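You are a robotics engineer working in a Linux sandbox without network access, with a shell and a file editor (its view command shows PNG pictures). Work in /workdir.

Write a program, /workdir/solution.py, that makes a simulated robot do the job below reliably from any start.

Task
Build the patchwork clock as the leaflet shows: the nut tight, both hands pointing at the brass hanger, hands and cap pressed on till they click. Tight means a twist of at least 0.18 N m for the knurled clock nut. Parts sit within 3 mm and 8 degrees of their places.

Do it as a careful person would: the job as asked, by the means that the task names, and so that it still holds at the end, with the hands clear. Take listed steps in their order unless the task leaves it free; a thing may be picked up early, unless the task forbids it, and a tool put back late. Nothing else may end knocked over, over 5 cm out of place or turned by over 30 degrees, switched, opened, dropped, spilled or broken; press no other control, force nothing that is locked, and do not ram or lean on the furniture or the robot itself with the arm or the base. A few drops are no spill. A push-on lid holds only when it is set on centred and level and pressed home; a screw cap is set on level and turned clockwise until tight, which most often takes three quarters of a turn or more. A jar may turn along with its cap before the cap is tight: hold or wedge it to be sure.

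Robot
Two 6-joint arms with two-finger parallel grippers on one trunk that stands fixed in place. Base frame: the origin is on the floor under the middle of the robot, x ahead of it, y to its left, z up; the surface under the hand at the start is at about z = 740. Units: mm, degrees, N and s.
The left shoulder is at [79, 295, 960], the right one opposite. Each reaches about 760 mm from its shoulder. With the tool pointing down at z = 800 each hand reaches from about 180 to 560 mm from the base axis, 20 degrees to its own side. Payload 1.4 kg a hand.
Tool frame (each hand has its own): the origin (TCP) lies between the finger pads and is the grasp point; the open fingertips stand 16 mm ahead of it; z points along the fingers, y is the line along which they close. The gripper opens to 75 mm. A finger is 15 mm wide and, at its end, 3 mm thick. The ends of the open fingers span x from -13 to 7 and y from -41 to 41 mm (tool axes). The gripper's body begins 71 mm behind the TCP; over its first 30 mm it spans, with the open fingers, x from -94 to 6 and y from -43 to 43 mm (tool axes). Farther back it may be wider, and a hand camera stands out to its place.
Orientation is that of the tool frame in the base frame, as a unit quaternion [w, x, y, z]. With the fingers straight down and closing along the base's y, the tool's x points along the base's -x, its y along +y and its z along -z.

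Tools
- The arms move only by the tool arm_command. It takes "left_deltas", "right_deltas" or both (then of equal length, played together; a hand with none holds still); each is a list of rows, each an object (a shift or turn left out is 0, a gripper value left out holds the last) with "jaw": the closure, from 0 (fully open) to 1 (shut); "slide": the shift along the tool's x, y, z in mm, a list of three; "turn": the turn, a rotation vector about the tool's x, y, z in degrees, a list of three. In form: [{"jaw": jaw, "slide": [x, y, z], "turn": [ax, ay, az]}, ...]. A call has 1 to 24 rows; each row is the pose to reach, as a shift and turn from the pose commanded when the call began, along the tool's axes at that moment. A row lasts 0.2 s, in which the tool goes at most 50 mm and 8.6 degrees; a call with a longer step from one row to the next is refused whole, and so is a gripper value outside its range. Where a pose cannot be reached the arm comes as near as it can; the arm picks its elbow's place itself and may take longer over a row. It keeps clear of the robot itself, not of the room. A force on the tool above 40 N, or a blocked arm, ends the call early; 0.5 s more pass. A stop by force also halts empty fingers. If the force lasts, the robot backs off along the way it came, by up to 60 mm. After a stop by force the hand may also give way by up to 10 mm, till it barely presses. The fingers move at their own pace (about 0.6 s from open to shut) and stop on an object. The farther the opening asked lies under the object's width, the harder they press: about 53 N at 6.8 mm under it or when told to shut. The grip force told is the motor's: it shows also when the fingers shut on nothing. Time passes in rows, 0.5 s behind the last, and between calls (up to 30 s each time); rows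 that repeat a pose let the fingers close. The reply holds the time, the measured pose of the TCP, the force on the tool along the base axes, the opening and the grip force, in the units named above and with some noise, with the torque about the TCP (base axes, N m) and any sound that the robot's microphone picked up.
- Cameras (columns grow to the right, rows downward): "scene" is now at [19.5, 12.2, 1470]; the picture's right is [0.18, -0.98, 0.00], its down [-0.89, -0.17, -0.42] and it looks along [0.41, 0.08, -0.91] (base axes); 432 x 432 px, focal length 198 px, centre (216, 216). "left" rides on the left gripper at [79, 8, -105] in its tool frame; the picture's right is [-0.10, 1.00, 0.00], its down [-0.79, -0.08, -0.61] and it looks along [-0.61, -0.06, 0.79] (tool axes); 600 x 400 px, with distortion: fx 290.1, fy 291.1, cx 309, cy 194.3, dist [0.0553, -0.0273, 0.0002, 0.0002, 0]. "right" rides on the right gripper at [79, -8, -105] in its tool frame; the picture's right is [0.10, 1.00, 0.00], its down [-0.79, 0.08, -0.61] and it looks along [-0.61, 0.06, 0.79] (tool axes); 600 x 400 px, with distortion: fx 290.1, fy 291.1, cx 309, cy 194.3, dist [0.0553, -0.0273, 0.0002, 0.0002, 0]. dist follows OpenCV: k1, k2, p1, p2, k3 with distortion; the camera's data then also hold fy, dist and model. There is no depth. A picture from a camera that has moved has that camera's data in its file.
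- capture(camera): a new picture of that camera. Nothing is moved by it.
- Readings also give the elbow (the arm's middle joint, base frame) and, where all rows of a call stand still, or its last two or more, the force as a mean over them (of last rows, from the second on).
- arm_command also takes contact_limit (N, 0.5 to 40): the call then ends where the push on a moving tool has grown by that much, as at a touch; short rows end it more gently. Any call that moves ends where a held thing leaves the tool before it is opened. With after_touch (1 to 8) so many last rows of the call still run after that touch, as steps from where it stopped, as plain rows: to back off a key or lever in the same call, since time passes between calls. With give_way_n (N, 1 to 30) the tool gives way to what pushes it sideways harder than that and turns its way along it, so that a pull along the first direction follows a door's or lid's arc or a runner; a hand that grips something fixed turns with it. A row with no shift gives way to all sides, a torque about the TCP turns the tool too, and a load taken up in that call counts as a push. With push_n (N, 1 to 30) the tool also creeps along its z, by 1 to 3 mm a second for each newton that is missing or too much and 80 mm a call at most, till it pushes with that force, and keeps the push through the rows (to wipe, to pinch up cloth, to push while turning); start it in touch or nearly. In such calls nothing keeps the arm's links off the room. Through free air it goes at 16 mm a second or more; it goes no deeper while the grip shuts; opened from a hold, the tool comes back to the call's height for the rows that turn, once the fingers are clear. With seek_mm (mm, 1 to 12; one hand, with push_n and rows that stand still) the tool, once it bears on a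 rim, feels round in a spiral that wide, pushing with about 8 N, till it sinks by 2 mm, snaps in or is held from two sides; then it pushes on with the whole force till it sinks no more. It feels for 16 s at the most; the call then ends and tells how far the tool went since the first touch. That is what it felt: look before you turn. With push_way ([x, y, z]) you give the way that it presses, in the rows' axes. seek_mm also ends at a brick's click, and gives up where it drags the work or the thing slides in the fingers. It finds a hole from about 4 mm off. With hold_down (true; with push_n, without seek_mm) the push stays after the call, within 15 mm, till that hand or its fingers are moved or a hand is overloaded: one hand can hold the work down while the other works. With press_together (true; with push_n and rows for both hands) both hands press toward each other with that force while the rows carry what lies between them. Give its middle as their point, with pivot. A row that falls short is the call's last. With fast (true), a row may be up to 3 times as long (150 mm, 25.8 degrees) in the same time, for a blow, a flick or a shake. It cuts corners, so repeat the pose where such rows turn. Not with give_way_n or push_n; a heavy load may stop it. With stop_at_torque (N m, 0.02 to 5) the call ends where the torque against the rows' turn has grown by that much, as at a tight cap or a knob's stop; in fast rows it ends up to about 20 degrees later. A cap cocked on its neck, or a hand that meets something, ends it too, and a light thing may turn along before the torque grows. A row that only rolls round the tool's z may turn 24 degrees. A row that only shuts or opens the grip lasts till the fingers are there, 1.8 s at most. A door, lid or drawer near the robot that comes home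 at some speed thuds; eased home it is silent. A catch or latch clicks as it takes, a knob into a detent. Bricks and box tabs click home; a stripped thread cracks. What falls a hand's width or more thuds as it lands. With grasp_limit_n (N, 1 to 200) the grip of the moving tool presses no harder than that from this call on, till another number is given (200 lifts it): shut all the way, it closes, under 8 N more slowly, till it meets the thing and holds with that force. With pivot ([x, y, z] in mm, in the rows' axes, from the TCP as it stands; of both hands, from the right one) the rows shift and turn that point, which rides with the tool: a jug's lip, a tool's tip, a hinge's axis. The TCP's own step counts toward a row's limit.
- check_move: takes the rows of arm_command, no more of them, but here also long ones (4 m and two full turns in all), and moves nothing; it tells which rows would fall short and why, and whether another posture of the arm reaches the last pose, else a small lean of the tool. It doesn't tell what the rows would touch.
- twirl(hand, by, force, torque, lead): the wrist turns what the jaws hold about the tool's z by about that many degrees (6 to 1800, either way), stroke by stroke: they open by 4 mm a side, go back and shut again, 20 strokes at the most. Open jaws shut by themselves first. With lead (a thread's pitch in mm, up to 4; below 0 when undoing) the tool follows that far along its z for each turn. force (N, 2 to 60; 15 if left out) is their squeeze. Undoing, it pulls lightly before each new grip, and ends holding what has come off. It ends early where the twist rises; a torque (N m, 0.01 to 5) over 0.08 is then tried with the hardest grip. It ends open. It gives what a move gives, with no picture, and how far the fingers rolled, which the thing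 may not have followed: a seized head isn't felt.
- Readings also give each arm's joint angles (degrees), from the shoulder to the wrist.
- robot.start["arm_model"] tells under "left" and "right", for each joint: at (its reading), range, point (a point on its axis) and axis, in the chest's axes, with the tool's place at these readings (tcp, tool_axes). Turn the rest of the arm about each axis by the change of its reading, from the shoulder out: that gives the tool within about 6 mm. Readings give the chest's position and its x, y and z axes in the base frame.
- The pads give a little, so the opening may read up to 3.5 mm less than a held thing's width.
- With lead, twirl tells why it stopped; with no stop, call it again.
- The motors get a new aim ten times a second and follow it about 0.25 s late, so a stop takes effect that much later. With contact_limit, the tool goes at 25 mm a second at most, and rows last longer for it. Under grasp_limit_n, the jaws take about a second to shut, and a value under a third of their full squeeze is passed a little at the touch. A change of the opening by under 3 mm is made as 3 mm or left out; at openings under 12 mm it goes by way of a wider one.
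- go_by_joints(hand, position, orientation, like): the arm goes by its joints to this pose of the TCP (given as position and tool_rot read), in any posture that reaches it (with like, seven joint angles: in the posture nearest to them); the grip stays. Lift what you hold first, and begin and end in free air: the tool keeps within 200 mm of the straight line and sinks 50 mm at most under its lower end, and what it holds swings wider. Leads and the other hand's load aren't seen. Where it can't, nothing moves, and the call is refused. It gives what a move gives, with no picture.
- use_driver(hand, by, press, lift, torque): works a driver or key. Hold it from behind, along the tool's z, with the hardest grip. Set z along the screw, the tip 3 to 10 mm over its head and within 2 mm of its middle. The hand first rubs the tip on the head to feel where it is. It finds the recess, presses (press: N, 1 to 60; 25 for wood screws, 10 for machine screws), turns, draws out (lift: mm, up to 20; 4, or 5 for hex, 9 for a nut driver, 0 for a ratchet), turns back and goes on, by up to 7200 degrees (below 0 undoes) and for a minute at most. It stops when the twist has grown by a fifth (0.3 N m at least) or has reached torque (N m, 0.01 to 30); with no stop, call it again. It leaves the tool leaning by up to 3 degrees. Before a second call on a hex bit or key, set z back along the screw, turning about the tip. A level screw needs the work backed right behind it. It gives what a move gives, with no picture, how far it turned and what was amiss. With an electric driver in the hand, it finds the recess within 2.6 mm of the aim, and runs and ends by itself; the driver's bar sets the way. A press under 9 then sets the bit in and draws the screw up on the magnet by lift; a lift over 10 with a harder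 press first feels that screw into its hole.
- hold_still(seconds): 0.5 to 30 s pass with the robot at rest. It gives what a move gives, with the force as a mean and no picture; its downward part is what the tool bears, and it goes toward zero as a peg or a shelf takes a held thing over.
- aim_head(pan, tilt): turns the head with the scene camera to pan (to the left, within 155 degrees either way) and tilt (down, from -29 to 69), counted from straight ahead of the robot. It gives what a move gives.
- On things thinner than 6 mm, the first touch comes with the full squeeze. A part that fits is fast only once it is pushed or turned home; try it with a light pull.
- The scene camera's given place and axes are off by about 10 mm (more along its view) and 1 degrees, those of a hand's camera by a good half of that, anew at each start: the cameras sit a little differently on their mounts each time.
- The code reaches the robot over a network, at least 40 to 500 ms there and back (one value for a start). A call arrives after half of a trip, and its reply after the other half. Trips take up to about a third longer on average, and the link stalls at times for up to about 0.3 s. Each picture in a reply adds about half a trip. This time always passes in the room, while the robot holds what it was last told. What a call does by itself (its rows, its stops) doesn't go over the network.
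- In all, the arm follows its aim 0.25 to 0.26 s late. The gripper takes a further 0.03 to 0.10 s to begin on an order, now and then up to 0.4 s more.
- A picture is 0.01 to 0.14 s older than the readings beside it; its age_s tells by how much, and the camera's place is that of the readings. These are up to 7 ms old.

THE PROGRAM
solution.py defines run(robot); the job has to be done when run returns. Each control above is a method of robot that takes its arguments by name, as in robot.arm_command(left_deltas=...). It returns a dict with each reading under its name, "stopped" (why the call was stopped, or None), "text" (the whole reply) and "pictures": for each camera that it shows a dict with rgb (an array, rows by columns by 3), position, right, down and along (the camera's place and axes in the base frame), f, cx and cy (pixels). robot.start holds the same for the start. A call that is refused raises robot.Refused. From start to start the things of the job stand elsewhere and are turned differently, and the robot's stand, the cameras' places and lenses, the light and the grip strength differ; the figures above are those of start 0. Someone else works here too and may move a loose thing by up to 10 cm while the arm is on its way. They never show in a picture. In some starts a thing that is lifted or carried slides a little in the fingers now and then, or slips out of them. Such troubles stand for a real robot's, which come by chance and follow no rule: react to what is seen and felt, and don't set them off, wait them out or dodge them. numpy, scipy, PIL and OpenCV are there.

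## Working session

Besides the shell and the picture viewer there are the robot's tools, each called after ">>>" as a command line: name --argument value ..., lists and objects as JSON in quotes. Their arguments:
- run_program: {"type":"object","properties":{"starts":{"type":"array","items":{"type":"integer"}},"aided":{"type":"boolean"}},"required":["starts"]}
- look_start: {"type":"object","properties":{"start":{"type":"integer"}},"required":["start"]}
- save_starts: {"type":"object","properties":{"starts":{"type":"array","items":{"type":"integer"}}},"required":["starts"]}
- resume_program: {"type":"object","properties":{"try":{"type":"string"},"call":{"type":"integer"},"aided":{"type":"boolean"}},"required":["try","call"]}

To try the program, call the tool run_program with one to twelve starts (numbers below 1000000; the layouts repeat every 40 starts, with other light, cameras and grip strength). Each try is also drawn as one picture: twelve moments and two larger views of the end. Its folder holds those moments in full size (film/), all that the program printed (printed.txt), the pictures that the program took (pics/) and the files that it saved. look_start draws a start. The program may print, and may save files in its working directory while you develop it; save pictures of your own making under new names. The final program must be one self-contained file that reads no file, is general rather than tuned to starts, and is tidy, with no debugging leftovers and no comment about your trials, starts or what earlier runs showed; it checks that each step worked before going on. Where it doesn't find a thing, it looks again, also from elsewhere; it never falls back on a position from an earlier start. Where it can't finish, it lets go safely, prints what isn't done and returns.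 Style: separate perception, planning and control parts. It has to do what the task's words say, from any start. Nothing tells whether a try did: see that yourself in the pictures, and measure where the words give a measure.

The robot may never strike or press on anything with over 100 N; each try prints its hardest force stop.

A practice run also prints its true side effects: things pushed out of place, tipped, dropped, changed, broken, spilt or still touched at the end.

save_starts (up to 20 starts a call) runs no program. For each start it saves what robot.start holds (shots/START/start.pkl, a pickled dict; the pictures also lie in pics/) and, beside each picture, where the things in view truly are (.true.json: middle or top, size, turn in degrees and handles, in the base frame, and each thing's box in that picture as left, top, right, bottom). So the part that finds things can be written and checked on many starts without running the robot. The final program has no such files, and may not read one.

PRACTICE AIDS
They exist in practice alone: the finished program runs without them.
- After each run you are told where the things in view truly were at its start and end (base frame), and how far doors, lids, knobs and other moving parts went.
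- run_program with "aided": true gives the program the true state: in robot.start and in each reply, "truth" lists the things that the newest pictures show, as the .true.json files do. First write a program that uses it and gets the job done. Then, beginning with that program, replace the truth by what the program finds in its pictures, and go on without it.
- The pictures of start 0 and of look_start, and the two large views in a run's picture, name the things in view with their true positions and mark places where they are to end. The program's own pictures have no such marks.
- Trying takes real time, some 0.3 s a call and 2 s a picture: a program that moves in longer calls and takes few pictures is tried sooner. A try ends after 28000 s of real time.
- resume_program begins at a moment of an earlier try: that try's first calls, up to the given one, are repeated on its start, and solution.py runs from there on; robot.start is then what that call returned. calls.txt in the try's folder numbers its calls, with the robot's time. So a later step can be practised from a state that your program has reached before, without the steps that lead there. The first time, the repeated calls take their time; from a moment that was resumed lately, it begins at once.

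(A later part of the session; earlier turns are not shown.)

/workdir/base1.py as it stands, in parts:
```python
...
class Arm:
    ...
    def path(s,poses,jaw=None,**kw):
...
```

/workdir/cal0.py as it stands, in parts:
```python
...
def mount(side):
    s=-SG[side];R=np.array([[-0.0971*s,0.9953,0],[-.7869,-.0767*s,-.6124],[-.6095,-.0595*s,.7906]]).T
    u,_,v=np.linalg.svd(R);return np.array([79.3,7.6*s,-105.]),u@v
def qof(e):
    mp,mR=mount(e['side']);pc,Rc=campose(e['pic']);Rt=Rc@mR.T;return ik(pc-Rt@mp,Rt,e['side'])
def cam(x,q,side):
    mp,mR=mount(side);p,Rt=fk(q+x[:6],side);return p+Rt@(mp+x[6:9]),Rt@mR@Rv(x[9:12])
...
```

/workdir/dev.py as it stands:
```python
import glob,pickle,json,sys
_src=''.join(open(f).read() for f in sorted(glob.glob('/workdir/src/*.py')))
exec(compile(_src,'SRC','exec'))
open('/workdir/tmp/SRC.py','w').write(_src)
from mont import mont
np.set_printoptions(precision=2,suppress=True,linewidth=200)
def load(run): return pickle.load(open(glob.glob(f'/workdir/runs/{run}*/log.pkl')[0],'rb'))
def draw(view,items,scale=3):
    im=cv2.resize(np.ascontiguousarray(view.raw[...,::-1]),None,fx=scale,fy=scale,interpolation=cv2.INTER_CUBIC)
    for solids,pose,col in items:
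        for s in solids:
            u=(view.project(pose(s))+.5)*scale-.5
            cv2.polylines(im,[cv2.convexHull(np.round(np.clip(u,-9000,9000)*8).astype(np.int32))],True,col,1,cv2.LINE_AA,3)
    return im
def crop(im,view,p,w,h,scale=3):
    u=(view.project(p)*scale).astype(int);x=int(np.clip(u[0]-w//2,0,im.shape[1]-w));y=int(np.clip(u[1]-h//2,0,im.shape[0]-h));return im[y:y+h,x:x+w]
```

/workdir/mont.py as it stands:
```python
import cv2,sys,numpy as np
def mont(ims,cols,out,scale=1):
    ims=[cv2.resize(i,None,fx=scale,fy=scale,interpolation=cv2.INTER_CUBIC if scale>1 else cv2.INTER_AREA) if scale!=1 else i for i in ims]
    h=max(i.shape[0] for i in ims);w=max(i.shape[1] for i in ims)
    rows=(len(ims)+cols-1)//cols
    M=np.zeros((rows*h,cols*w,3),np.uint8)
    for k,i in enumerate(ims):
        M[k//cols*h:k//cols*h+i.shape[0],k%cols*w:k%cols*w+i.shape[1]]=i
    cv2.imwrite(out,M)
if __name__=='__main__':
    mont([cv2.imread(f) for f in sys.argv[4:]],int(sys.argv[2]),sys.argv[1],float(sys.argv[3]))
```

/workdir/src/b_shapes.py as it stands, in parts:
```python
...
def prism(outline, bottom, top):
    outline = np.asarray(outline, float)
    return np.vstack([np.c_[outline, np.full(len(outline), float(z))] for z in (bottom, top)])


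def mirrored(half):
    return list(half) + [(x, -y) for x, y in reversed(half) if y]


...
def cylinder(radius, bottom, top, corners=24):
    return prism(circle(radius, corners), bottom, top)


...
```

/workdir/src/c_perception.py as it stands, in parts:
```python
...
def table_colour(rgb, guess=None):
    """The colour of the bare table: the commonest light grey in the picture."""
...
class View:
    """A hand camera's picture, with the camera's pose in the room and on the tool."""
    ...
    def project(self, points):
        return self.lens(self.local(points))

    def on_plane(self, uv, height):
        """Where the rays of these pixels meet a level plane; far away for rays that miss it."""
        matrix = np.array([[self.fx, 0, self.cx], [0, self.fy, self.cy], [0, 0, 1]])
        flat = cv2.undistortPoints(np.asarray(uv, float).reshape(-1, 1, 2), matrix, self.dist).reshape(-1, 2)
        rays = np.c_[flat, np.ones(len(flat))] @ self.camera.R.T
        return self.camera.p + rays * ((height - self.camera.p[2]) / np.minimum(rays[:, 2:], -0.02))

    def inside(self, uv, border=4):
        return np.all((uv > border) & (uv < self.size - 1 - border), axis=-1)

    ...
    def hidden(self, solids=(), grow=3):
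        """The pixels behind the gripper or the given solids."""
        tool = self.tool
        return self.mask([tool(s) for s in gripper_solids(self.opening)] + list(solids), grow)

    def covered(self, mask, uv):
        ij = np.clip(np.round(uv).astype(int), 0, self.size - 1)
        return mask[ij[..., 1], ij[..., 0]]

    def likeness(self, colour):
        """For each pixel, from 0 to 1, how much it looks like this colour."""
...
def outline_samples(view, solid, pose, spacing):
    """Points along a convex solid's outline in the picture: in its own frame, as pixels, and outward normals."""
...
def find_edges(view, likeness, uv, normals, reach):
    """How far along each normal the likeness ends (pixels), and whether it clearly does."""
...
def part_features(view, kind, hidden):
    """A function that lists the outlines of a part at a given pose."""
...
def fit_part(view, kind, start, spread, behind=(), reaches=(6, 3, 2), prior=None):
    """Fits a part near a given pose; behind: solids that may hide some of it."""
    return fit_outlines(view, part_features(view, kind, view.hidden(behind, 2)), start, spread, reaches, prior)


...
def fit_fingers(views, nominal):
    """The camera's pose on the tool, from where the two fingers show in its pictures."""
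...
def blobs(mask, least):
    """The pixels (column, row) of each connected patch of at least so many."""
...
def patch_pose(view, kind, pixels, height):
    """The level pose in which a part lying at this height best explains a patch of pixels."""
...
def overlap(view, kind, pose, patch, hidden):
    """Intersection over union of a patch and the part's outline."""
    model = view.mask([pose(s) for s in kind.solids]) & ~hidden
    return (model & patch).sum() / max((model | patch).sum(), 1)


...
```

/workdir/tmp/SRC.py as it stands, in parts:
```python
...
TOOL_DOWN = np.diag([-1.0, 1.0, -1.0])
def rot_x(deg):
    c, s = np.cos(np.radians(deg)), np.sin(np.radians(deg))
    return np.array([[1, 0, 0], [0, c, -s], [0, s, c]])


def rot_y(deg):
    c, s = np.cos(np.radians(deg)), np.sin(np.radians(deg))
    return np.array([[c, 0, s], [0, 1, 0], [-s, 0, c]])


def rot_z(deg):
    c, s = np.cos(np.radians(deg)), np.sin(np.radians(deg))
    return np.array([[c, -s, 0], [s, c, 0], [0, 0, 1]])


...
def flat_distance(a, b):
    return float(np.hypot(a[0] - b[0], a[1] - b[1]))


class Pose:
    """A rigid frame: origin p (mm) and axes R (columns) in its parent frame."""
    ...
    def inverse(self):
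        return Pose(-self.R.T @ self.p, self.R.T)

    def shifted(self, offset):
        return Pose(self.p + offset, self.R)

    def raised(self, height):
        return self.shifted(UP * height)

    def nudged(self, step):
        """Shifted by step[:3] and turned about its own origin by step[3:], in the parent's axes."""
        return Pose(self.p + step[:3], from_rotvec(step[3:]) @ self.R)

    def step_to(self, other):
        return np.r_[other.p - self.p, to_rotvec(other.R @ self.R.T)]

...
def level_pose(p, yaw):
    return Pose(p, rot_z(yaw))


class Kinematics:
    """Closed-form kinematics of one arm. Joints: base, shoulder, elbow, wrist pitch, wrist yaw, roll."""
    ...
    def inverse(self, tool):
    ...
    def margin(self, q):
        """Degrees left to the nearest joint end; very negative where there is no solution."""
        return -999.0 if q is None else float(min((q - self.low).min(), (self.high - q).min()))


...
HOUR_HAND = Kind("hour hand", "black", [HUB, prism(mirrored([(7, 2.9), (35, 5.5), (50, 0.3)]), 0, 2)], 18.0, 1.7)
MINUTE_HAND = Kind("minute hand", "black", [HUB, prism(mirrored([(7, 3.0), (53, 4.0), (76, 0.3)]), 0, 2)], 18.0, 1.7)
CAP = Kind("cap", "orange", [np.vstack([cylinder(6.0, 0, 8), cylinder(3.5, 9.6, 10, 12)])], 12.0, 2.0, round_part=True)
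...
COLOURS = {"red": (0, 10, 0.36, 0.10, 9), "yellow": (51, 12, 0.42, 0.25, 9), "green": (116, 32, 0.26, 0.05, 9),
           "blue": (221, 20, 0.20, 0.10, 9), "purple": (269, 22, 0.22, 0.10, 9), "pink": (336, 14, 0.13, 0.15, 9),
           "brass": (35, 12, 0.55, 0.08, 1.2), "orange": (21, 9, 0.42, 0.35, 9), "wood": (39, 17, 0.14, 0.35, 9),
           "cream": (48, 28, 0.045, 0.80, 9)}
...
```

View /workdir/tmp/m.png

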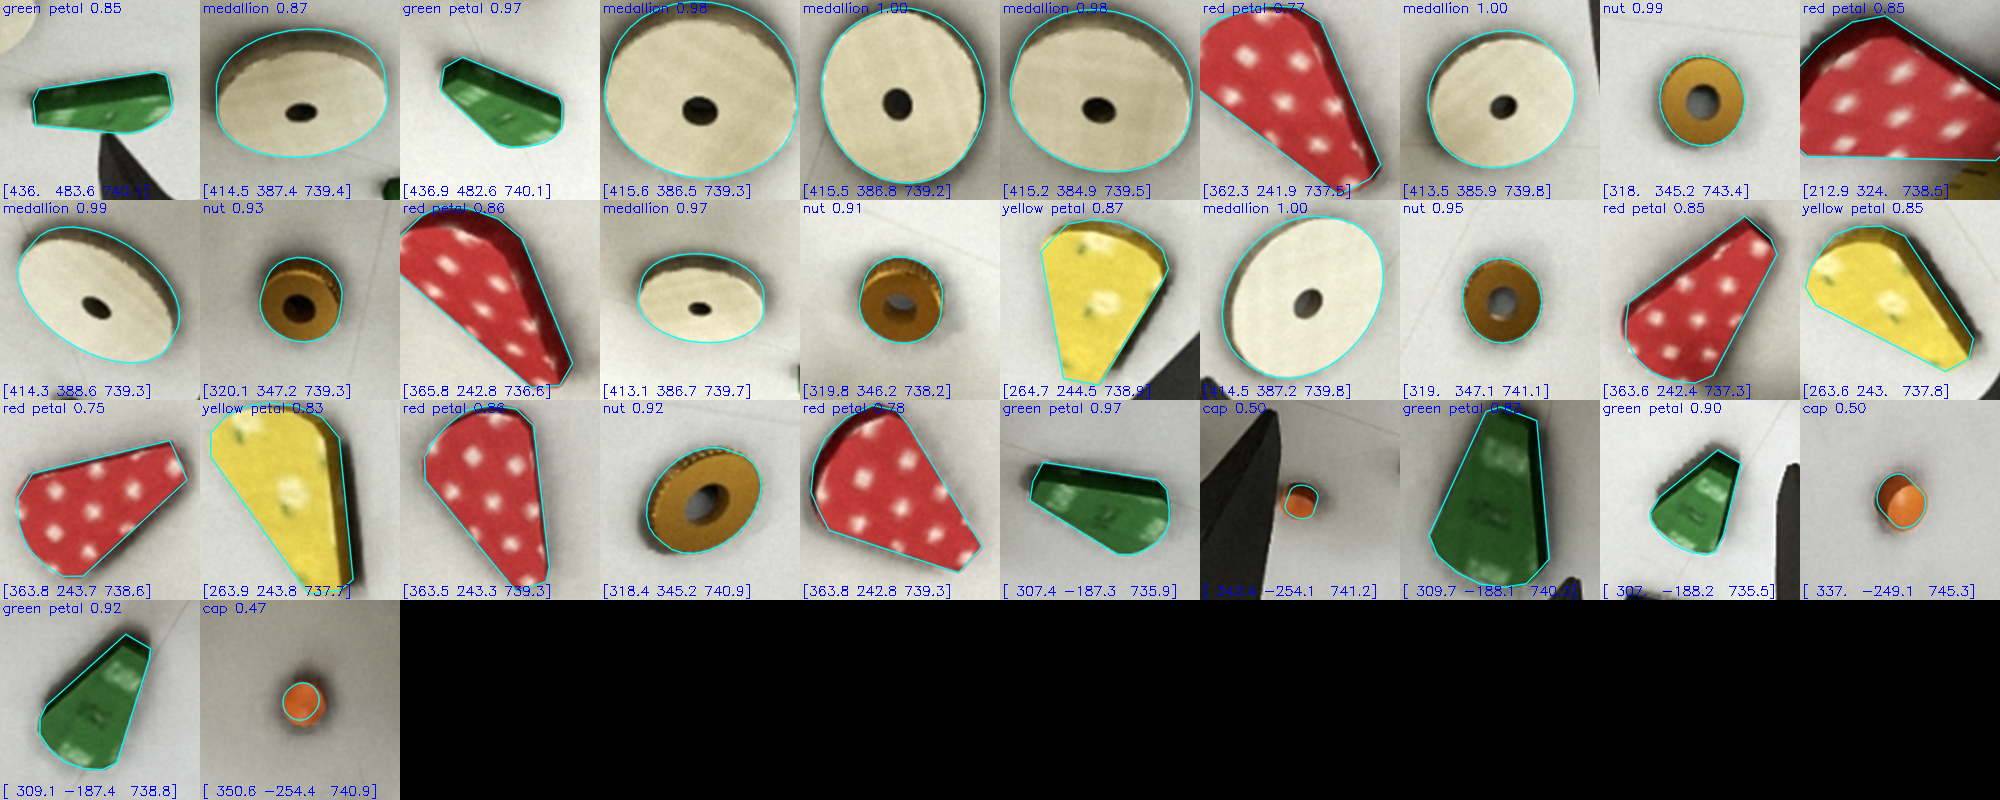

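View /workdir/start0/pics/000_scene.png

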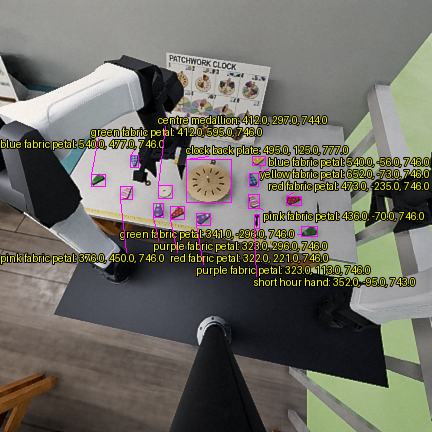

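```bash
cd /workdir; cat > t2.py <<'E'
from dev import *
import cal0,time
x7,_=pickle.load(open('tmp/cal7.pkl','rb'))
P=[e for e in load('007_start7') if e['kind']=='pic']
def mk(e):
    side=e['side'];x=x7[:12] if side=='left' else x7[12:24]
    return View(e['pic'],Pose(*cal0.cam(x,cal0.qof(e),side)),MOUNT[side],e['reply'][side+'_grip_width'],W[side])
MOUNT={s:Pose(*cal0.mount(s)) for s in ('left','right')};W={'left':table_colour(P[0]['pic']['rgb']),'right':table_colour(P[8]['pic']['rgb'])}
for s,i in (('left',0),('right',8)):
    MOUNT[s]=fit_fingers([mk(P[i])],MOUNT[s])
if __name__=='__main__':
    T={}
    for i,e in enumerate(P):
        print(i,e['side'],e['tag'],end='; ')
        for t in e['truth'] or []: 
            if 'hand' in t['name'] or 'cap' in t['name']: T[t['name']]=t
    print(T)
    ims=[]
    for n,t in T.items():
        for e in P:
            if e['side']!='right': continue
            v=mk(e);c=np.array(t['centre'])
            if np.linalg.norm(c-v.camera.p)<230 and v.inside(v.project(c),30):
                ims.append(crop(draw(v,[],4),v,c,330,330,4))
    print(len(ims));mont(ims,6,'tmp/m.png')
E
python t2.py
```

```text
0 left jaw; 1 left jaw; 2 left jaw; 3 left jaw; 4 left jaw; 5 left jaw; 6 left jaw; 7 left jaw; 8 right jaw; 9 right jaw; 10 right jaw; 11 right jaw; 12 right jaw; 13 right jaw; 14 right jaw; 15 right jaw; 16 left med; 17 left med; 18 left med; 19 left med; 20 left nut; 21 left nut; 22 left nut; 23 left nut; 24 left petal; 25 left petal; 26 left petal; 27 left petal; 28 left shaft; 29 left shaft; 30 left shaft; 31 left shaft; 32 left shaft; 33 right hour; 34 right hour; 35 right hour; 36 right hour; 37 right min; 38 right min; 39 right min; 40 right min; 41 right min; 42 right min; 43 right plate; 44 right plate; 45 right plate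; 46 right plate; 47 right plate; 48 right plate; 49 right plate; 50 right plate; {'short hour hand': {'name': 'short hour hand', 'centre': [230.0, -236.0, 743.0], 'size': [18.0, 59.0, 7.0], 'yaw': -57.0, 'tilt': 0, 'foot_top_z': [740.0, 747.0]}}
4
```

View /workdir/tmp/m.png

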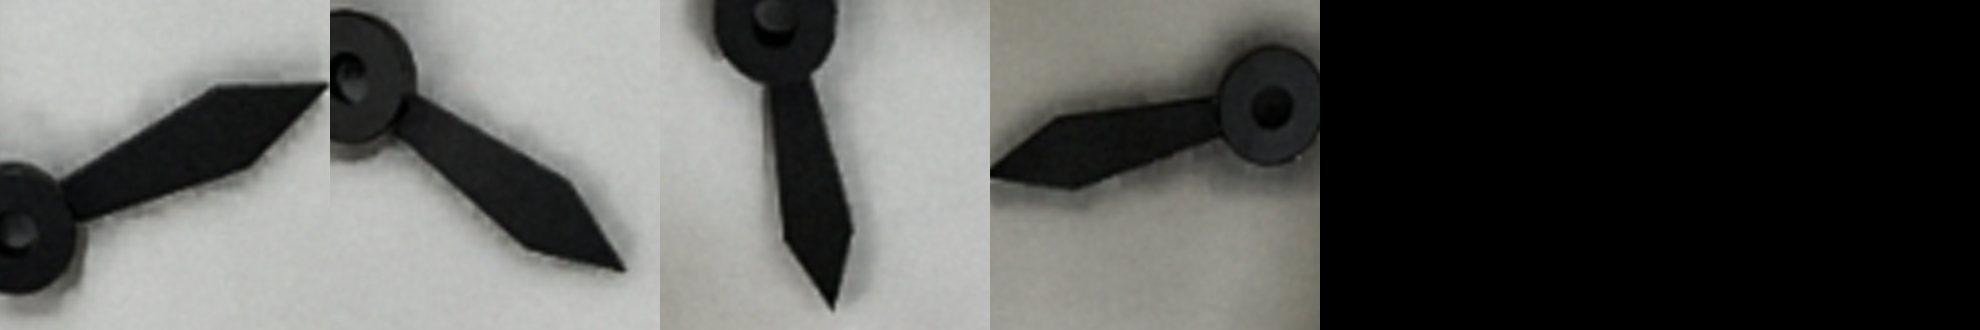

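```bash
cd /workdir; cat > t3.py <<'E'
from t2 import *
ims=[]
for e in P[37:43]:
    ims.append(np.ascontiguousarray(e['pic']['rgb'][...,::-1]))
mont(ims,3,'tmp/m.png')
ims=[]
for e in P[33:51]:
    v=mk(e)
    for px in blobs(v.likeness('orange')>.5,25):
        p=v.on_plane(px.mean(0),745)[0]
        if flat_distance(p,[345,-253])<20:
            print(p,v.camera.p);ims.append(crop(draw(v,[],8),v,p,330,330,8))
mont(ims,6,'tmp/m2.png')
E
python t3.py
```

```text
[ 338.68 -251.18  745.  ] [ 215.31 -203.81  912.54]
[ 343.13 -252.56  745.  ] [ 229.88 -197.84  924.07]
[ 344.8  -255.25  745.  ] [ 157.05 -257.65  921.06]
[ 345.73 -259.18  745.  ] [ 309.21 -389.12  925.58]
[ 340.45 -251.14  745.  ] [ 222.36 -188.83  892.17]
[ 342.39 -253.47  745.  ] [ 200.32 -225.18  902.28]
[ 343.95 -252.76  745.  ] [ 266.56 -223.22  926.75]
[ 349.34 -254.43  745.  ] [ 335.61 -294.88  957.  ]
[ 347.84 -255.5   745.  ] [ 453.18 -347.14  915.99]
```

View /workdir/tmp/m.png

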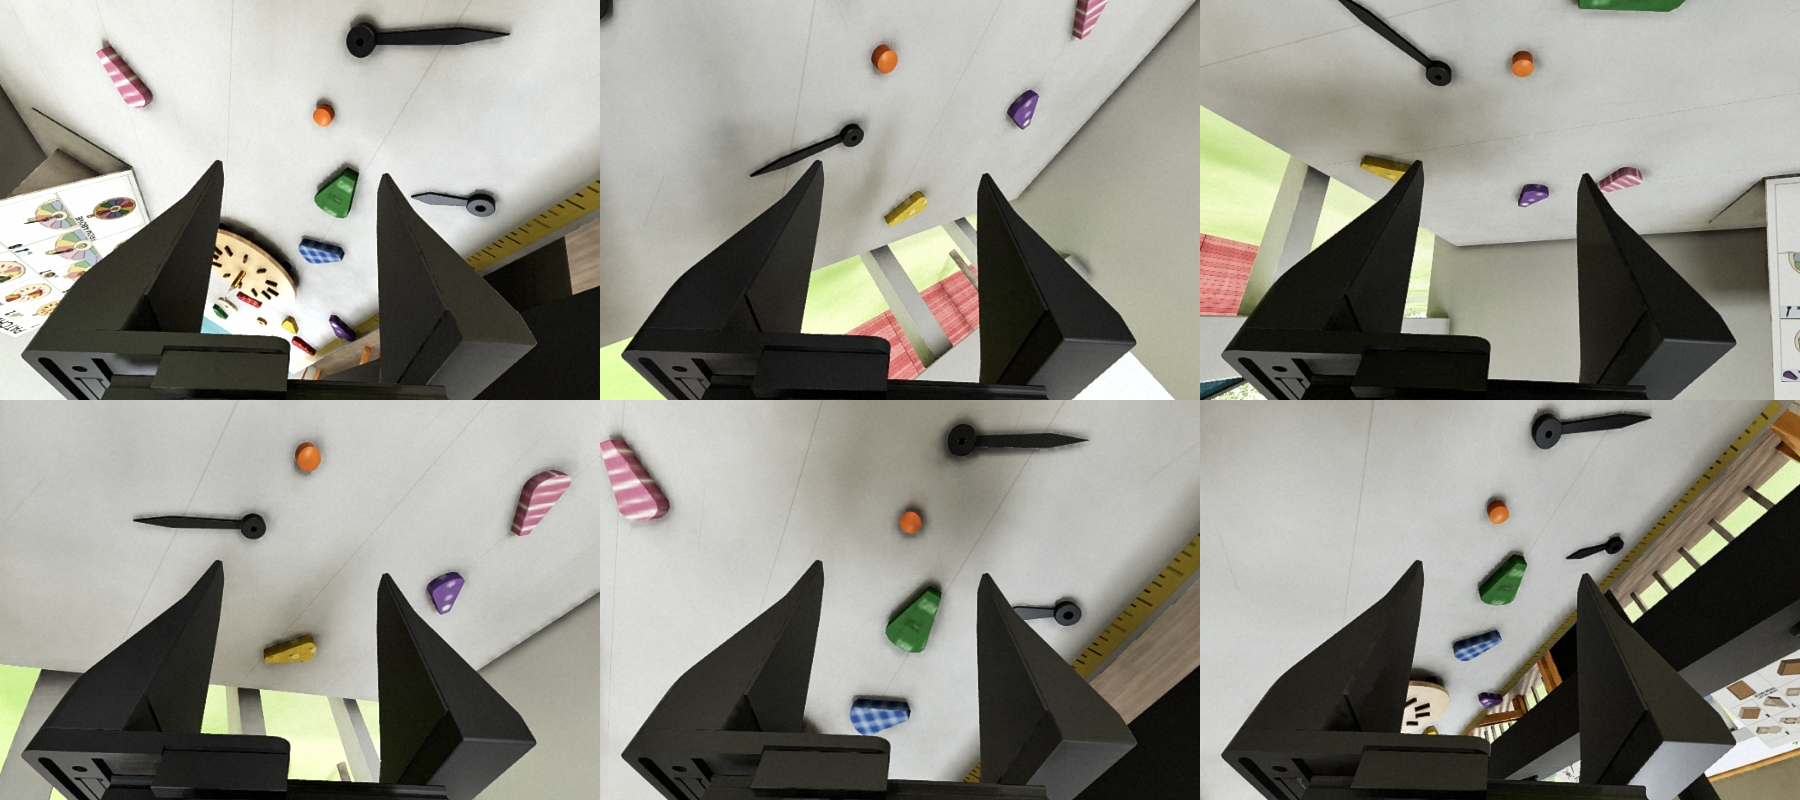

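View /workdir/tmp/m2.png

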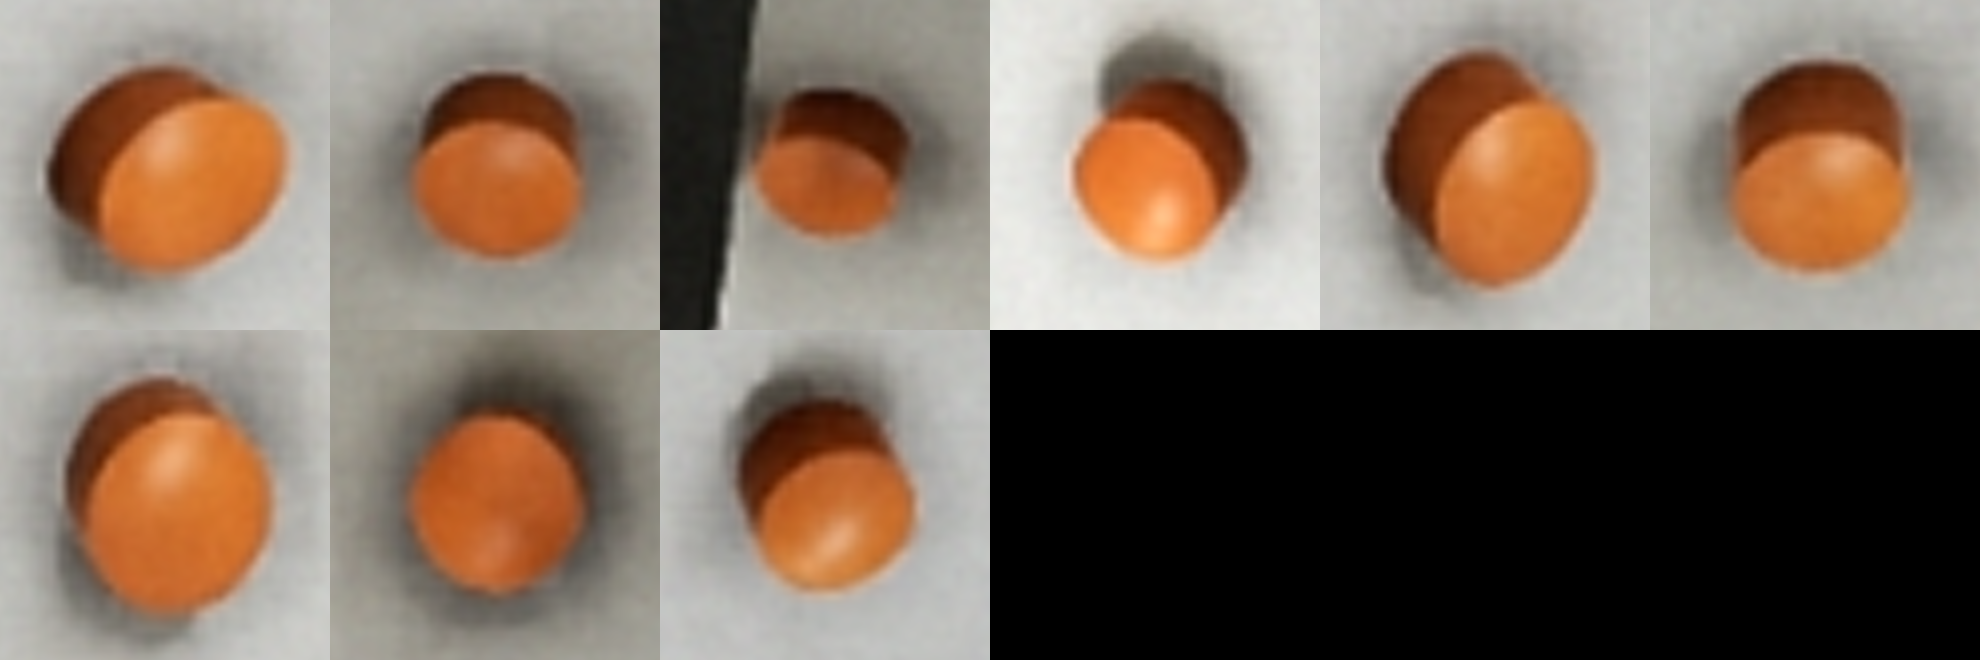

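```bash
cd /workdir; python - <<'E'
import glob,json
S={}
for f in glob.glob('shots/*/pics/*.true.json'):
    for t in json.load(open(f))['things']:
        S.setdefault(t['name'],set()).add((tuple(t['size']),tuple(t['foot_top_z'])))
for k,v in S.items(): print(k,v)
E
cat > shapefit.py <<'E'
from t2 import *
COLOURS['orange']=(19,11,.45,.08,9)
def shapefit(kind,build,p0,data,prior=1.,its=(4,2,2,2)):
    """data: list of (view,pose)"""
    p=np.array(p0,float);poses=[d[1] for d in data]
    for reach in its:
        kind.solids=build(p);M=[]
        for (v,_),pose in zip(data,poses):
            m=[]
            for j,f in enumerate(part_features(v,kind,v.hidden())(pose)):
                pts,uv,n=outline_samples(v,f.solid,pose,1.2)
                k=v.inside(uv)&~v.covered(f.hidden,uv);uv,n=uv[k],n[k]
                if not len(uv): continue
                sh,ok=find_edges(v,f.likeness,uv,n,reach);m.append((j,(uv+n*sh[:,None])[ok],n[ok]))
            M.append(m)
        def res(x):
            S=build(x[:len(p)]);out=[]
            for i,((v,s),m) in enumerate(zip(data,M)):
                y=x[len(p)+4*i:][:4];pose=s.nudged(np.r_[y[:3],0,0,y[3]])
                for j,e,n in m:
                    u=v.project(pose(S[j]));h=cv2.convexHull(u.astype(np.float32),returnPoints=False).ravel();h=u[h]
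                    t=np.roll(h,-1,0)-h;t/=np.linalg.norm(t,axis=1,keepdims=True)+1e-9;nn=np.c_[t[:,1],-t[:,0]]
                    out.append(((e[:,None]-h[None])*nn[None]).sum(2).max(1))
                out.append([y[2]/.3,y[3]/100,y[0]/100,y[1]/100])
            return np.r_[np.concatenate(out),(x[:len(p)]-p0)*.1*prior]
        x0=np.r_[p,np.concatenate([(lambda d:np.r_[d[:3],d[5]])(s.step_to(q)) for (v,s),q in zip(data,poses)])]
        r=least_squares(res,x0,loss='cauchy',f_scale=.4,max_nfev=15);p=r.x[:len(p)]
        poses=[s.nudged(np.r_[y[:3],0,0,y[3]]) for (v,s),y in zip(data,r.x[len(p):].reshape(-1,4))]
        print(kind.name,p,np.median(abs(r.fun))*1.48)
    kind.solids=build(p)
    return p,poses
def gather(kind,near,es,dist=230):
    out=[]
    for e in es:
        v=mk(e);hid=v.hidden()
        for px in blobs((v.likeness(kind.colour)>.5)&~hid,25):
            p=v.on_plane(px.mean(0),745)[0]
            if flat_distance(p,near)<25 and np.linalg.norm(p-v.camera.p)<dist and v.inside(px,3).all():
                patch=np.zeros_like(hid);patch[px[:,1],px[:,0]]=1
                s=max(patch_pose(v,kind,px,740.),key=lambda p:overlap(v,kind,p,patch,hid))
                f=fit_part(v,kind,s,[10,10,.01,.01,.01,.1 if kind.round else 30],reaches=(8,5,3,3))
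                print(kind.name,overlap(v,kind,s,patch,hid).round(2),overlap(v,kind,f.pose,patch,hid).round(2),f.agreement,f.pose.p,f.pose.yaw);out.append((v,f.pose))
    return out
if __name__=='__main__':
    ims=[]
    def show(k,D,poses,sc,c=(0,0,4)):
        for (v,_),q in list(zip(D,poses))[:6]: ims.append(crop(draw(v,[(k.solids,q,(255,255,0))],sc),v,q(c),330,330,sc))
    D=gather(CAP,[345,-253],P[33:51])
    p,ps=shapefit(CAP,lambda p:[np.vstack([cylinder(p[0],0,p[1]),cylinder(p[0]*.5,p[1]+p[2]*.75,p[1]+p[2]*.75,12),[[0,0,p[1]+p[2]]]])],[7,9,1.5],D);show(CAP,D,ps,8)
    D=gather(HOUR_HAND,[230,-236],P[33:51])
    b=lambda p:[cylinder(p[0],0,p[1]),prism(mirrored([(7,p[2]),(p[3],p[4]),(p[5],0.01)]),p[6],p[7])]
    p,ps=shapefit(HOUR_HAND,b,[9,7,2.9,35,5.5,50,.5,2],D);show(HOUR_HAND,D,ps,2,(20,0,0))
    v=mk(P[40]);c=v.on_plane([200,122],741)[0];print(c)
    D=gather(MINUTE_HAND,c,P[33:51],260)
    p,ps=shapefit(MINUTE_HAND,b,[9,7,3,53,4,76,.5,2],D);show(MINUTE_HAND,D,ps,2,(30,0,0))
    mont(ims,6,'tmp/m.png')
E
time python shapefit.py
```

```text
clock back plate {((188.0, 218.0, 74.0), (740.0, 814.0))}
red fabric petal {((37.0, 59.0, 12.0), (740.0, 752.0))}
yellow fabric petal {((37.0, 59.0, 12.0), (740.0, 752.0))}
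green fabric petal {((37.0, 59.0, 12.0), (740.0, 752.0))}
blue fabric petal {((37.0, 59.0, 12.0), (740.0, 752.0))}
purple fabric petal {((37.0, 59.0, 12.0), (740.0, 752.0))}
pink fabric petal {((37.0, 59.0, 12.0), (740.0, 752.0))}
centre medallion {((56.0, 56.0, 8.0), (740.0, 748.0))}
knurled clock nut {((25.0, 25.0, 8.0), (740.0, 748.0))}
short hour hand {((18.0, 59.0, 7.0), (740.0, 747.0))}
long minute hand {((18.0, 85.0, 7.0), (740.0, 747.0))}
cap 0.86 0.84 0.3958333333333333 [ 339.32 -250.67  740.  ] 0.00020551784761182947
cap 0.81 0.8 0.3333333333333333 [ 342.6  -252.13  740.  ] 0.0005349851157655904
cap 0.86 0.84 0.3076923076923077 [ 345.32 -259.35  740.  ] -0.0001615072025827863
cap 0.86 0.86 0.3673469387755102 [ 340.95 -250.86  740.  ] 0.000700983668042803
cap 0.85 0.84 0.28888888888888886 [ 342.36 -253.44  740.  ] 0.0011235822307684115
cap 0.8 0.75 0.3617021276595745 [ 342.79 -252.82  740.  ] 0.00048592408644015553
cap 0.68 0.66 0.4864864864864865 [ 350.29 -254.17  740.  ] -0.00015334485001938122
cap 0.83 0.81 0.35 [ 348.22 -256.6   740.  ] 0.00036060445574171254
cap [7.14 7.85 1.5 ] 0.176235876968328
cap [7.14 7.85 1.5 ] 0.18371272440365335
cap [7.15 7.85 1.5 ] 0.1768868596543373
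cap [7.14 7.86 1.5 ] 0.18388341881994713
hour hand 0.91 0.9 0.6515151515151515 [ 210.33 -248.19  740.  ] 33.74502608461011
hour hand 0.9 0.93 0.912 [ 210.63 -251.23  740.  ] 34.05367253353538
hour hand 0.89 0.92 0.8770491803278688 [ 212.87 -251.6   740.  ] 33.31592345583877
hour hand 0.67 0.68 0.2767857142857143 [ 212.72 -250.85  740.  ] 29.372664274219186
hour hand [ 8.83  5.86  3.05 34.42  5.93 49.09  0.62  1.62] 0.13322402216742987
hour hand [ 8.81  5.92  3.01 34.29  5.89 48.94  0.59  1.9 ] 0.1235268119136491
hour hand [ 8.8   5.95  3.01 34.28  5.89 48.92  0.67  1.9 ] 0.11398878928405999
hour hand [ 8.8   5.95  3.01 34.29  5.89 48.92  0.67  1.93] 0.1176725665408946
[ 307.53 -327.08  741.  ]
minute hand 0.38 0.29 0.13414634146341464 [ 281.39 -343.97  740.  ] 37.759396226934925
minute hand 0.84 0.87 0.9325842696629213 [ 339.33 -313.25  740.  ] -151.275663634273
minute hand 0.74 0.78 0.6771653543307087 [ 339.81 -314.28  740.  ] -152.07063775386166
minute hand 0.87 0.89 0.32222222222222224 [ 339.99 -317.61  740.  ] -155.13659658499634
minute hand 0.83 0.88 0.7218045112781954 [ 335.86 -310.66  740.  ] -153.59560256336914
minute hand 0.86 0.86 0.7777777777777778 [ 338.64 -312.04  740.  ] -153.50494758661208
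minute hand 0.71 0.72 0.423841059602649 [ 346.33 -312.22  740.  ] -152.84836072898938
minute hand 0.91 0.88 0.75 [ 342.   -314.91  740.  ] -154.47145708106598
minute hand [ 8.84  5.66  2.95 52.85  3.91 74.94 -0.3   2.1 ] 0.13781603973155346
minute hand [ 8.69  5.83  2.86 52.19  3.81 74.23 -0.31  2.26] 0.13100985784285288
minute hand [ 8.69  5.81  2.84 52.2   3.81 74.24 -0.33  2.25] 0.1305004320481127
minute hand [ 8.69  5.85  2.85 52.2   3.81 74.24 -0.3   2.27] 0.1295628245582462
real	0m18.033s
user	0m25.156s
sys	0m0.714s
```

```bash
cd /workdir; cat > reach.py <<'E'
from dev import *
K={s:Kinematics(s) for s in ('left','right')}
def things(n):
    T=[]
    for f in glob.glob(f'shots/{n}/pics/*.true.json'):
        for t in json.load(open(f))['things']:
            if not any(t['name']==u['name'] and t['centre']==u['centre'] for u in T): T.append(t)
    return T
def plate(n):
    t=[t for t in things(n) if 'plate' in t['name']][0];y=t['yaw']+90
    return level_pose([*(np.array(t['centre'][:2])-15*rot_z(y)[:2,0]),762.6],y)
def ok(k,T):
    for h in (0,25):
        q=k.inverse(T.raised(h))
        if k.margin(q)<4 or q[2]<-58: return False
    return True
def best(P,tilts,xt=(0,)):
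    out=None
    for x in xt:
      for s,k in K.items():
        for t in tilts:
            for a in (0,180):
                if ok(k,P@Pose([0,0,3.5],rot_z(90+a)@rot_y(t)@rot_x(x))@Pose([0,0,16],TOOL_DOWN)): return (s[0],t,x)
    return None
if __name__=='__main__':
  tl=[0,10,-10,20,-20,30,-30]
  for n in range(20):
    P=plate(n);r=[flat_distance(P.p,k.base) for k in K.values()]
    row=[]
    for d in (0,40):
        b=K['left'].base if r[0]<r[1] else K['right'].base
        u=(b-P.p)*[1,1,0];Q=P.shifted(u/np.linalg.norm(u)*d)
        B=[best(Q@Pose(rot_z(30*h)@[53,0,0],rot_z(30*h)),tl,(0,3,-3,6,-6,9,-9,12,-12)) for h in range(12)]
        row.append([('X' if b is None else abs(b[2])) for b in B if b is None or b[2]])
    far=max(min(flat_distance(t['centre'],k.base) for k in K.values()) for t in things(n))
    un=[(t['name'][:6],t['centre'][:2],best(level_pose([*t['centre'][:2],740],t['yaw']+90),tl,(0,3,-3,6,-6,9,-9,12,-12))) for t in things(n) if 'petal' in t['name'] and best(level_pose([*t['centre'][:2],740],t['yaw']+90),tl) is None]
    print(n,P.p[:2].round(),round(P.yaw),np.round(r),row,round(far),un)
E
python reach.py
```

```text
0 [480. 125.] 0 [455. 598.] [[], []] 634 [('yellow', [652.0, -73.0], None)]
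1 [380. -11.] 2 [446. 432.] [[], []] 525 []
2 [327.  86.] 177 [342. 470.] [[], []] 544 []
3 [505. 154.] -90 [468. 636.] [[], []] 631 [('pink f', [681.0, -188.0], None)]
4 [381. 107.] 0 [375. 518.] [[], []] 550 []
5 [396.  62.] 10 [412. 494.] [[], []] 607 [('blue f', [633.0, -100.0], ('r', -30, -9))]
6 [480.  75.] 0 [476. 563.] [[], []] 580 [('red fa', [616.0, -193.0], ('r', 0, 9))]
7 [380.  75.] 0 [391. 493.] [[], []] 515 []
8 [505.  80.] 95 [497. 585.] [[6], []] 537 []
9 [394.  13.] 3 [440. 458.] [[], []] 567 [('blue f', [586.0, -107.0], ('r', 0, 9))]
10 [380.  25.] 0 [422. 456.] [[], []] 567 [('yellow', [555.0, 84.0], ('l', 0, 3))]
11 [380.  75.] 0 [391. 493.] [[], []] 509 []
12 [465. 157.] -6 [430. 610.] [[], []] 643 [('yellow', [649.0, 287.0], ('l', -30, -3)), ('yellow', [606.0, -31.0], ('r', -30, -6)), ('blue f', [658.0, 63.0], None)]
13 [403. 156.] -3 [372. 570.] [[], []] 598 [('pink f', [623.0, -98.0], None)]
14 [434. 156.] -92 [400. 589.] [[], []] 631 [('red fa', [623.0, -16.0], None), ('yellow', [640.0, 116.0], ('l', -30, -6))]
15 [530. 125.] 0 [502. 634.] [[6], []] 692 [('yellow', [695.0, -25.0], None), ('blue f', [591.0, -147.0], ('r', -30, 3)), ('pink f', [692.0, 317.0], None)]
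16 [357. 134.] 3 [340. 526.] [[], []] 573 []
17 [554. 150.] -86 [516. 668.] [[9, 3], []] 625 []
18 [382. -39.] 0 [468. 414.] [[], []] 594 [('pink f', [654.0, -311.0], ('r', -30, 3))]
19 [499. 152.] 4 [463. 630.] [[], []] 651 [('green ', [657.0, -242.0], ('r', -30, 3)), ('pink f', [651.0, -26.0], None)]
```

```bash
cd /workdir; python - <<'E'
from reach import *
for n in range(20):
    T=things(n)
    print(n,len(T),[(t['name'].split()[-2][:4],t['centre'][:2],round(min(flat_distance(t['centre'],k.base) for k in K.values()))) for t in T if 'petal' not in t['name'] and 'plate' not in t['name']], 'minr',round(min(min(flat_distance(t['centre'],k.base) for k in K.values()) for t in T)), 'gap',round(min(flat_distance(a['centre'],b['centre']) for a in T for b in T if a is not b)))
k=K['right']
for z in (743,):
  for tilt in (0,10,20,30,35,40,45,50,55,60):
    row=[]
    for lean,roll in [(0,0),(20,0),(40,0),(60,0),(0,45),(0,90),(0,110)]:
        R=rot_z(lean)@rot_y(-tilt)@rot_z(roll)@TOOL_DOWN
        rs=[r for r in range(100,800,2) if (lambda q:k.margin(q)>3 and q[2]>-62)(k.inverse(Pose([60+r,-300,z],R)@Pose([0,0,-16])))]
        row.append((min(rs),max(rs)) if rs else None)
    print(tilt,row)
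E
python - <<'E'
import sys;sys.path.insert(0,'/workdir')
from dev import *
P=[e for e in load('008_start7') if e['kind']=='pic' and e['tag']=='show']
mont([np.ascontiguousarray(e['pic']['rgb'][...,::-1]) for e in P],2,'tmp/m.png',1.6)
E
```

```text
0 16 [('cent', [412.0, 297.0], 352), ('cloc', [438.0, 379.0], 386), ('hour', [352.0, -95.0], 357)] minr 263 gap 75
1 16 [('cent', [496.0, 145.0], 463), ('cloc', [335.0, 333.0], 277), ('hour', [285.0, -357.0], 232)] minr 222 gap 73
2 16 [('cent', [601.0, 361.0], 544), ('cloc', [472.0, 22.0], 497), ('hour', [196.0, -247.0], 146)] minr 146 gap 77
3 16 [('cent', [362.0, 398.0], 318), ('cloc', [494.0, 558.0], 505), ('hour', [396.0, -116.0], 383)] minr 200 gap 80
4 16 [('cent', [359.0, 536.0], 381), ('cloc', [364.0, 327.0], 305), ('hour', [353.0, -329.0], 294)] minr 240 gap 75
5 16 [('cent', [576.0, 312.0], 516), ('cloc', [618.0, 146.0], 579), ('hour', [467.0, -292.0], 407)] minr 269 gap 75
6 16 [('cent', [314.0, 356.0], 260), ('cloc', [418.0, 466.0], 395), ('hour', [328.0, -328.0], 269), ('minu', [447.0, -294.0], 387)] minr 260 gap 68
7 16 [('cent', [413.0, 385.0], 363), ('cloc', [319.0, 345.0], 263), ('hour', [230.0, -236.0], 182)] minr 152 gap 93
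8 16 [('cent', [303.0, 156.0], 282), ('cloc', [541.0, 479.0], 513), ('hour', [385.0, -260.0], 327)] minr 218 gap 78
9 16 [('cent', [485.0, 357.0], 429), ('cloc', [623.0, 367.0], 567), ('hour', [277.0, -387.0], 234)] minr 218 gap 88
10 16 [('cent', [473.0, 279.0], 414), ('cloc', [480.0, 196.0], 433), ('hour', [353.0, -279.0], 294)] minr 196 gap 83
11 16 [('cent', [286.0, 465.0], 280), ('cloc', [550.0, 422.0], 505), ('hour', [242.0, -213.0], 202)] minr 183 gap 82
12 16 [('cent', [535.0, 465.0], 503), ('cloc', [592.0, 536.0], 582), ('hour', [383.0, -219.0], 333)] minr 274 gap 88
13 16 [('cent', [475.0, 429.0], 435), ('cloc', [376.0, 339.0], 318), ('hour', [398.0, -177.0], 360)] minr 198 gap 80
14 16 [('cent', [402.0, 557.0], 428), ('cloc', [299.0, 233.0], 248), ('hour', [353.0, -172.0], 320)] minr 248 gap 87
15 16 [('cent', [351.0, 392.0], 305), ('cloc', [372.0, 201.0], 327), ('hour', [388.0, -98.0], 385), ('minu', [513.0, -220.0], 460)] minr 305 gap 88
16 16 [('cent', [593.0, 509.0], 573), ('cloc', [482.0, 268.0], 423), ('hour', [258.0, -297.0], 198)] minr 187 gap 84
17 16 [('cent', [428.0, 448.0], 397), ('cloc', [685.0, 306.0], 625), ('hour', [343.0, -143.0], 324)] minr 311 gap 76
18 16 [('cent', [520.0, 298.0], 460), ('cloc', [376.0, 172.0], 341), ('hour', [307.0, -443.0], 285)] minr 240 gap 74
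19 16 [('cent', [512.0, 341.0], 454), ('cloc', [400.0, 410.0], 357), ('hour', [440.0, -217.0], 389), ('minu', [549.0, -307.0], 489)] minr 277 gap 66
0 [(100, 486), (100, 488), (100, 496), (100, 506), (100, 498), (102, 528), (118, 544)]
10 [(110, 530), (110, 530), (110, 530), (110, 530), (120, 542), (148, 572), (164, 588)]
20 [(158, 576), (154, 574), (144, 566), (128, 552), (168, 588), (196, 616), (212, 632)]
30 [(206, 620), (198, 616), (174, 598), (134, 572), (214, 632), (240, 658), (254, 670)]
35 [(228, 642), (218, 636), (186, 614), (128, 582), (236, 652), (258, 676), (270, 688)]
40 [(250, 662), (238, 654), (198, 630), (106, 590), (256, 672), (274, 694), (284, 706)]
45 [(270, 682), (256, 672), (208, 644), (126, 598), (274, 690), (286, 710), (294, 720)]
50 [(286, 698), (270, 688), (214, 658), (148, 606), (288, 706), (306, 724), (100, 732)]
55 [(298, 714), (282, 704), (218, 672), (170, 614), (314, 720), (100, 734), (100, 742)]
60 [(348, 728), (308, 718), (150, 684), (194, 622), (100, 734), (100, 744), (108, 750)]
```

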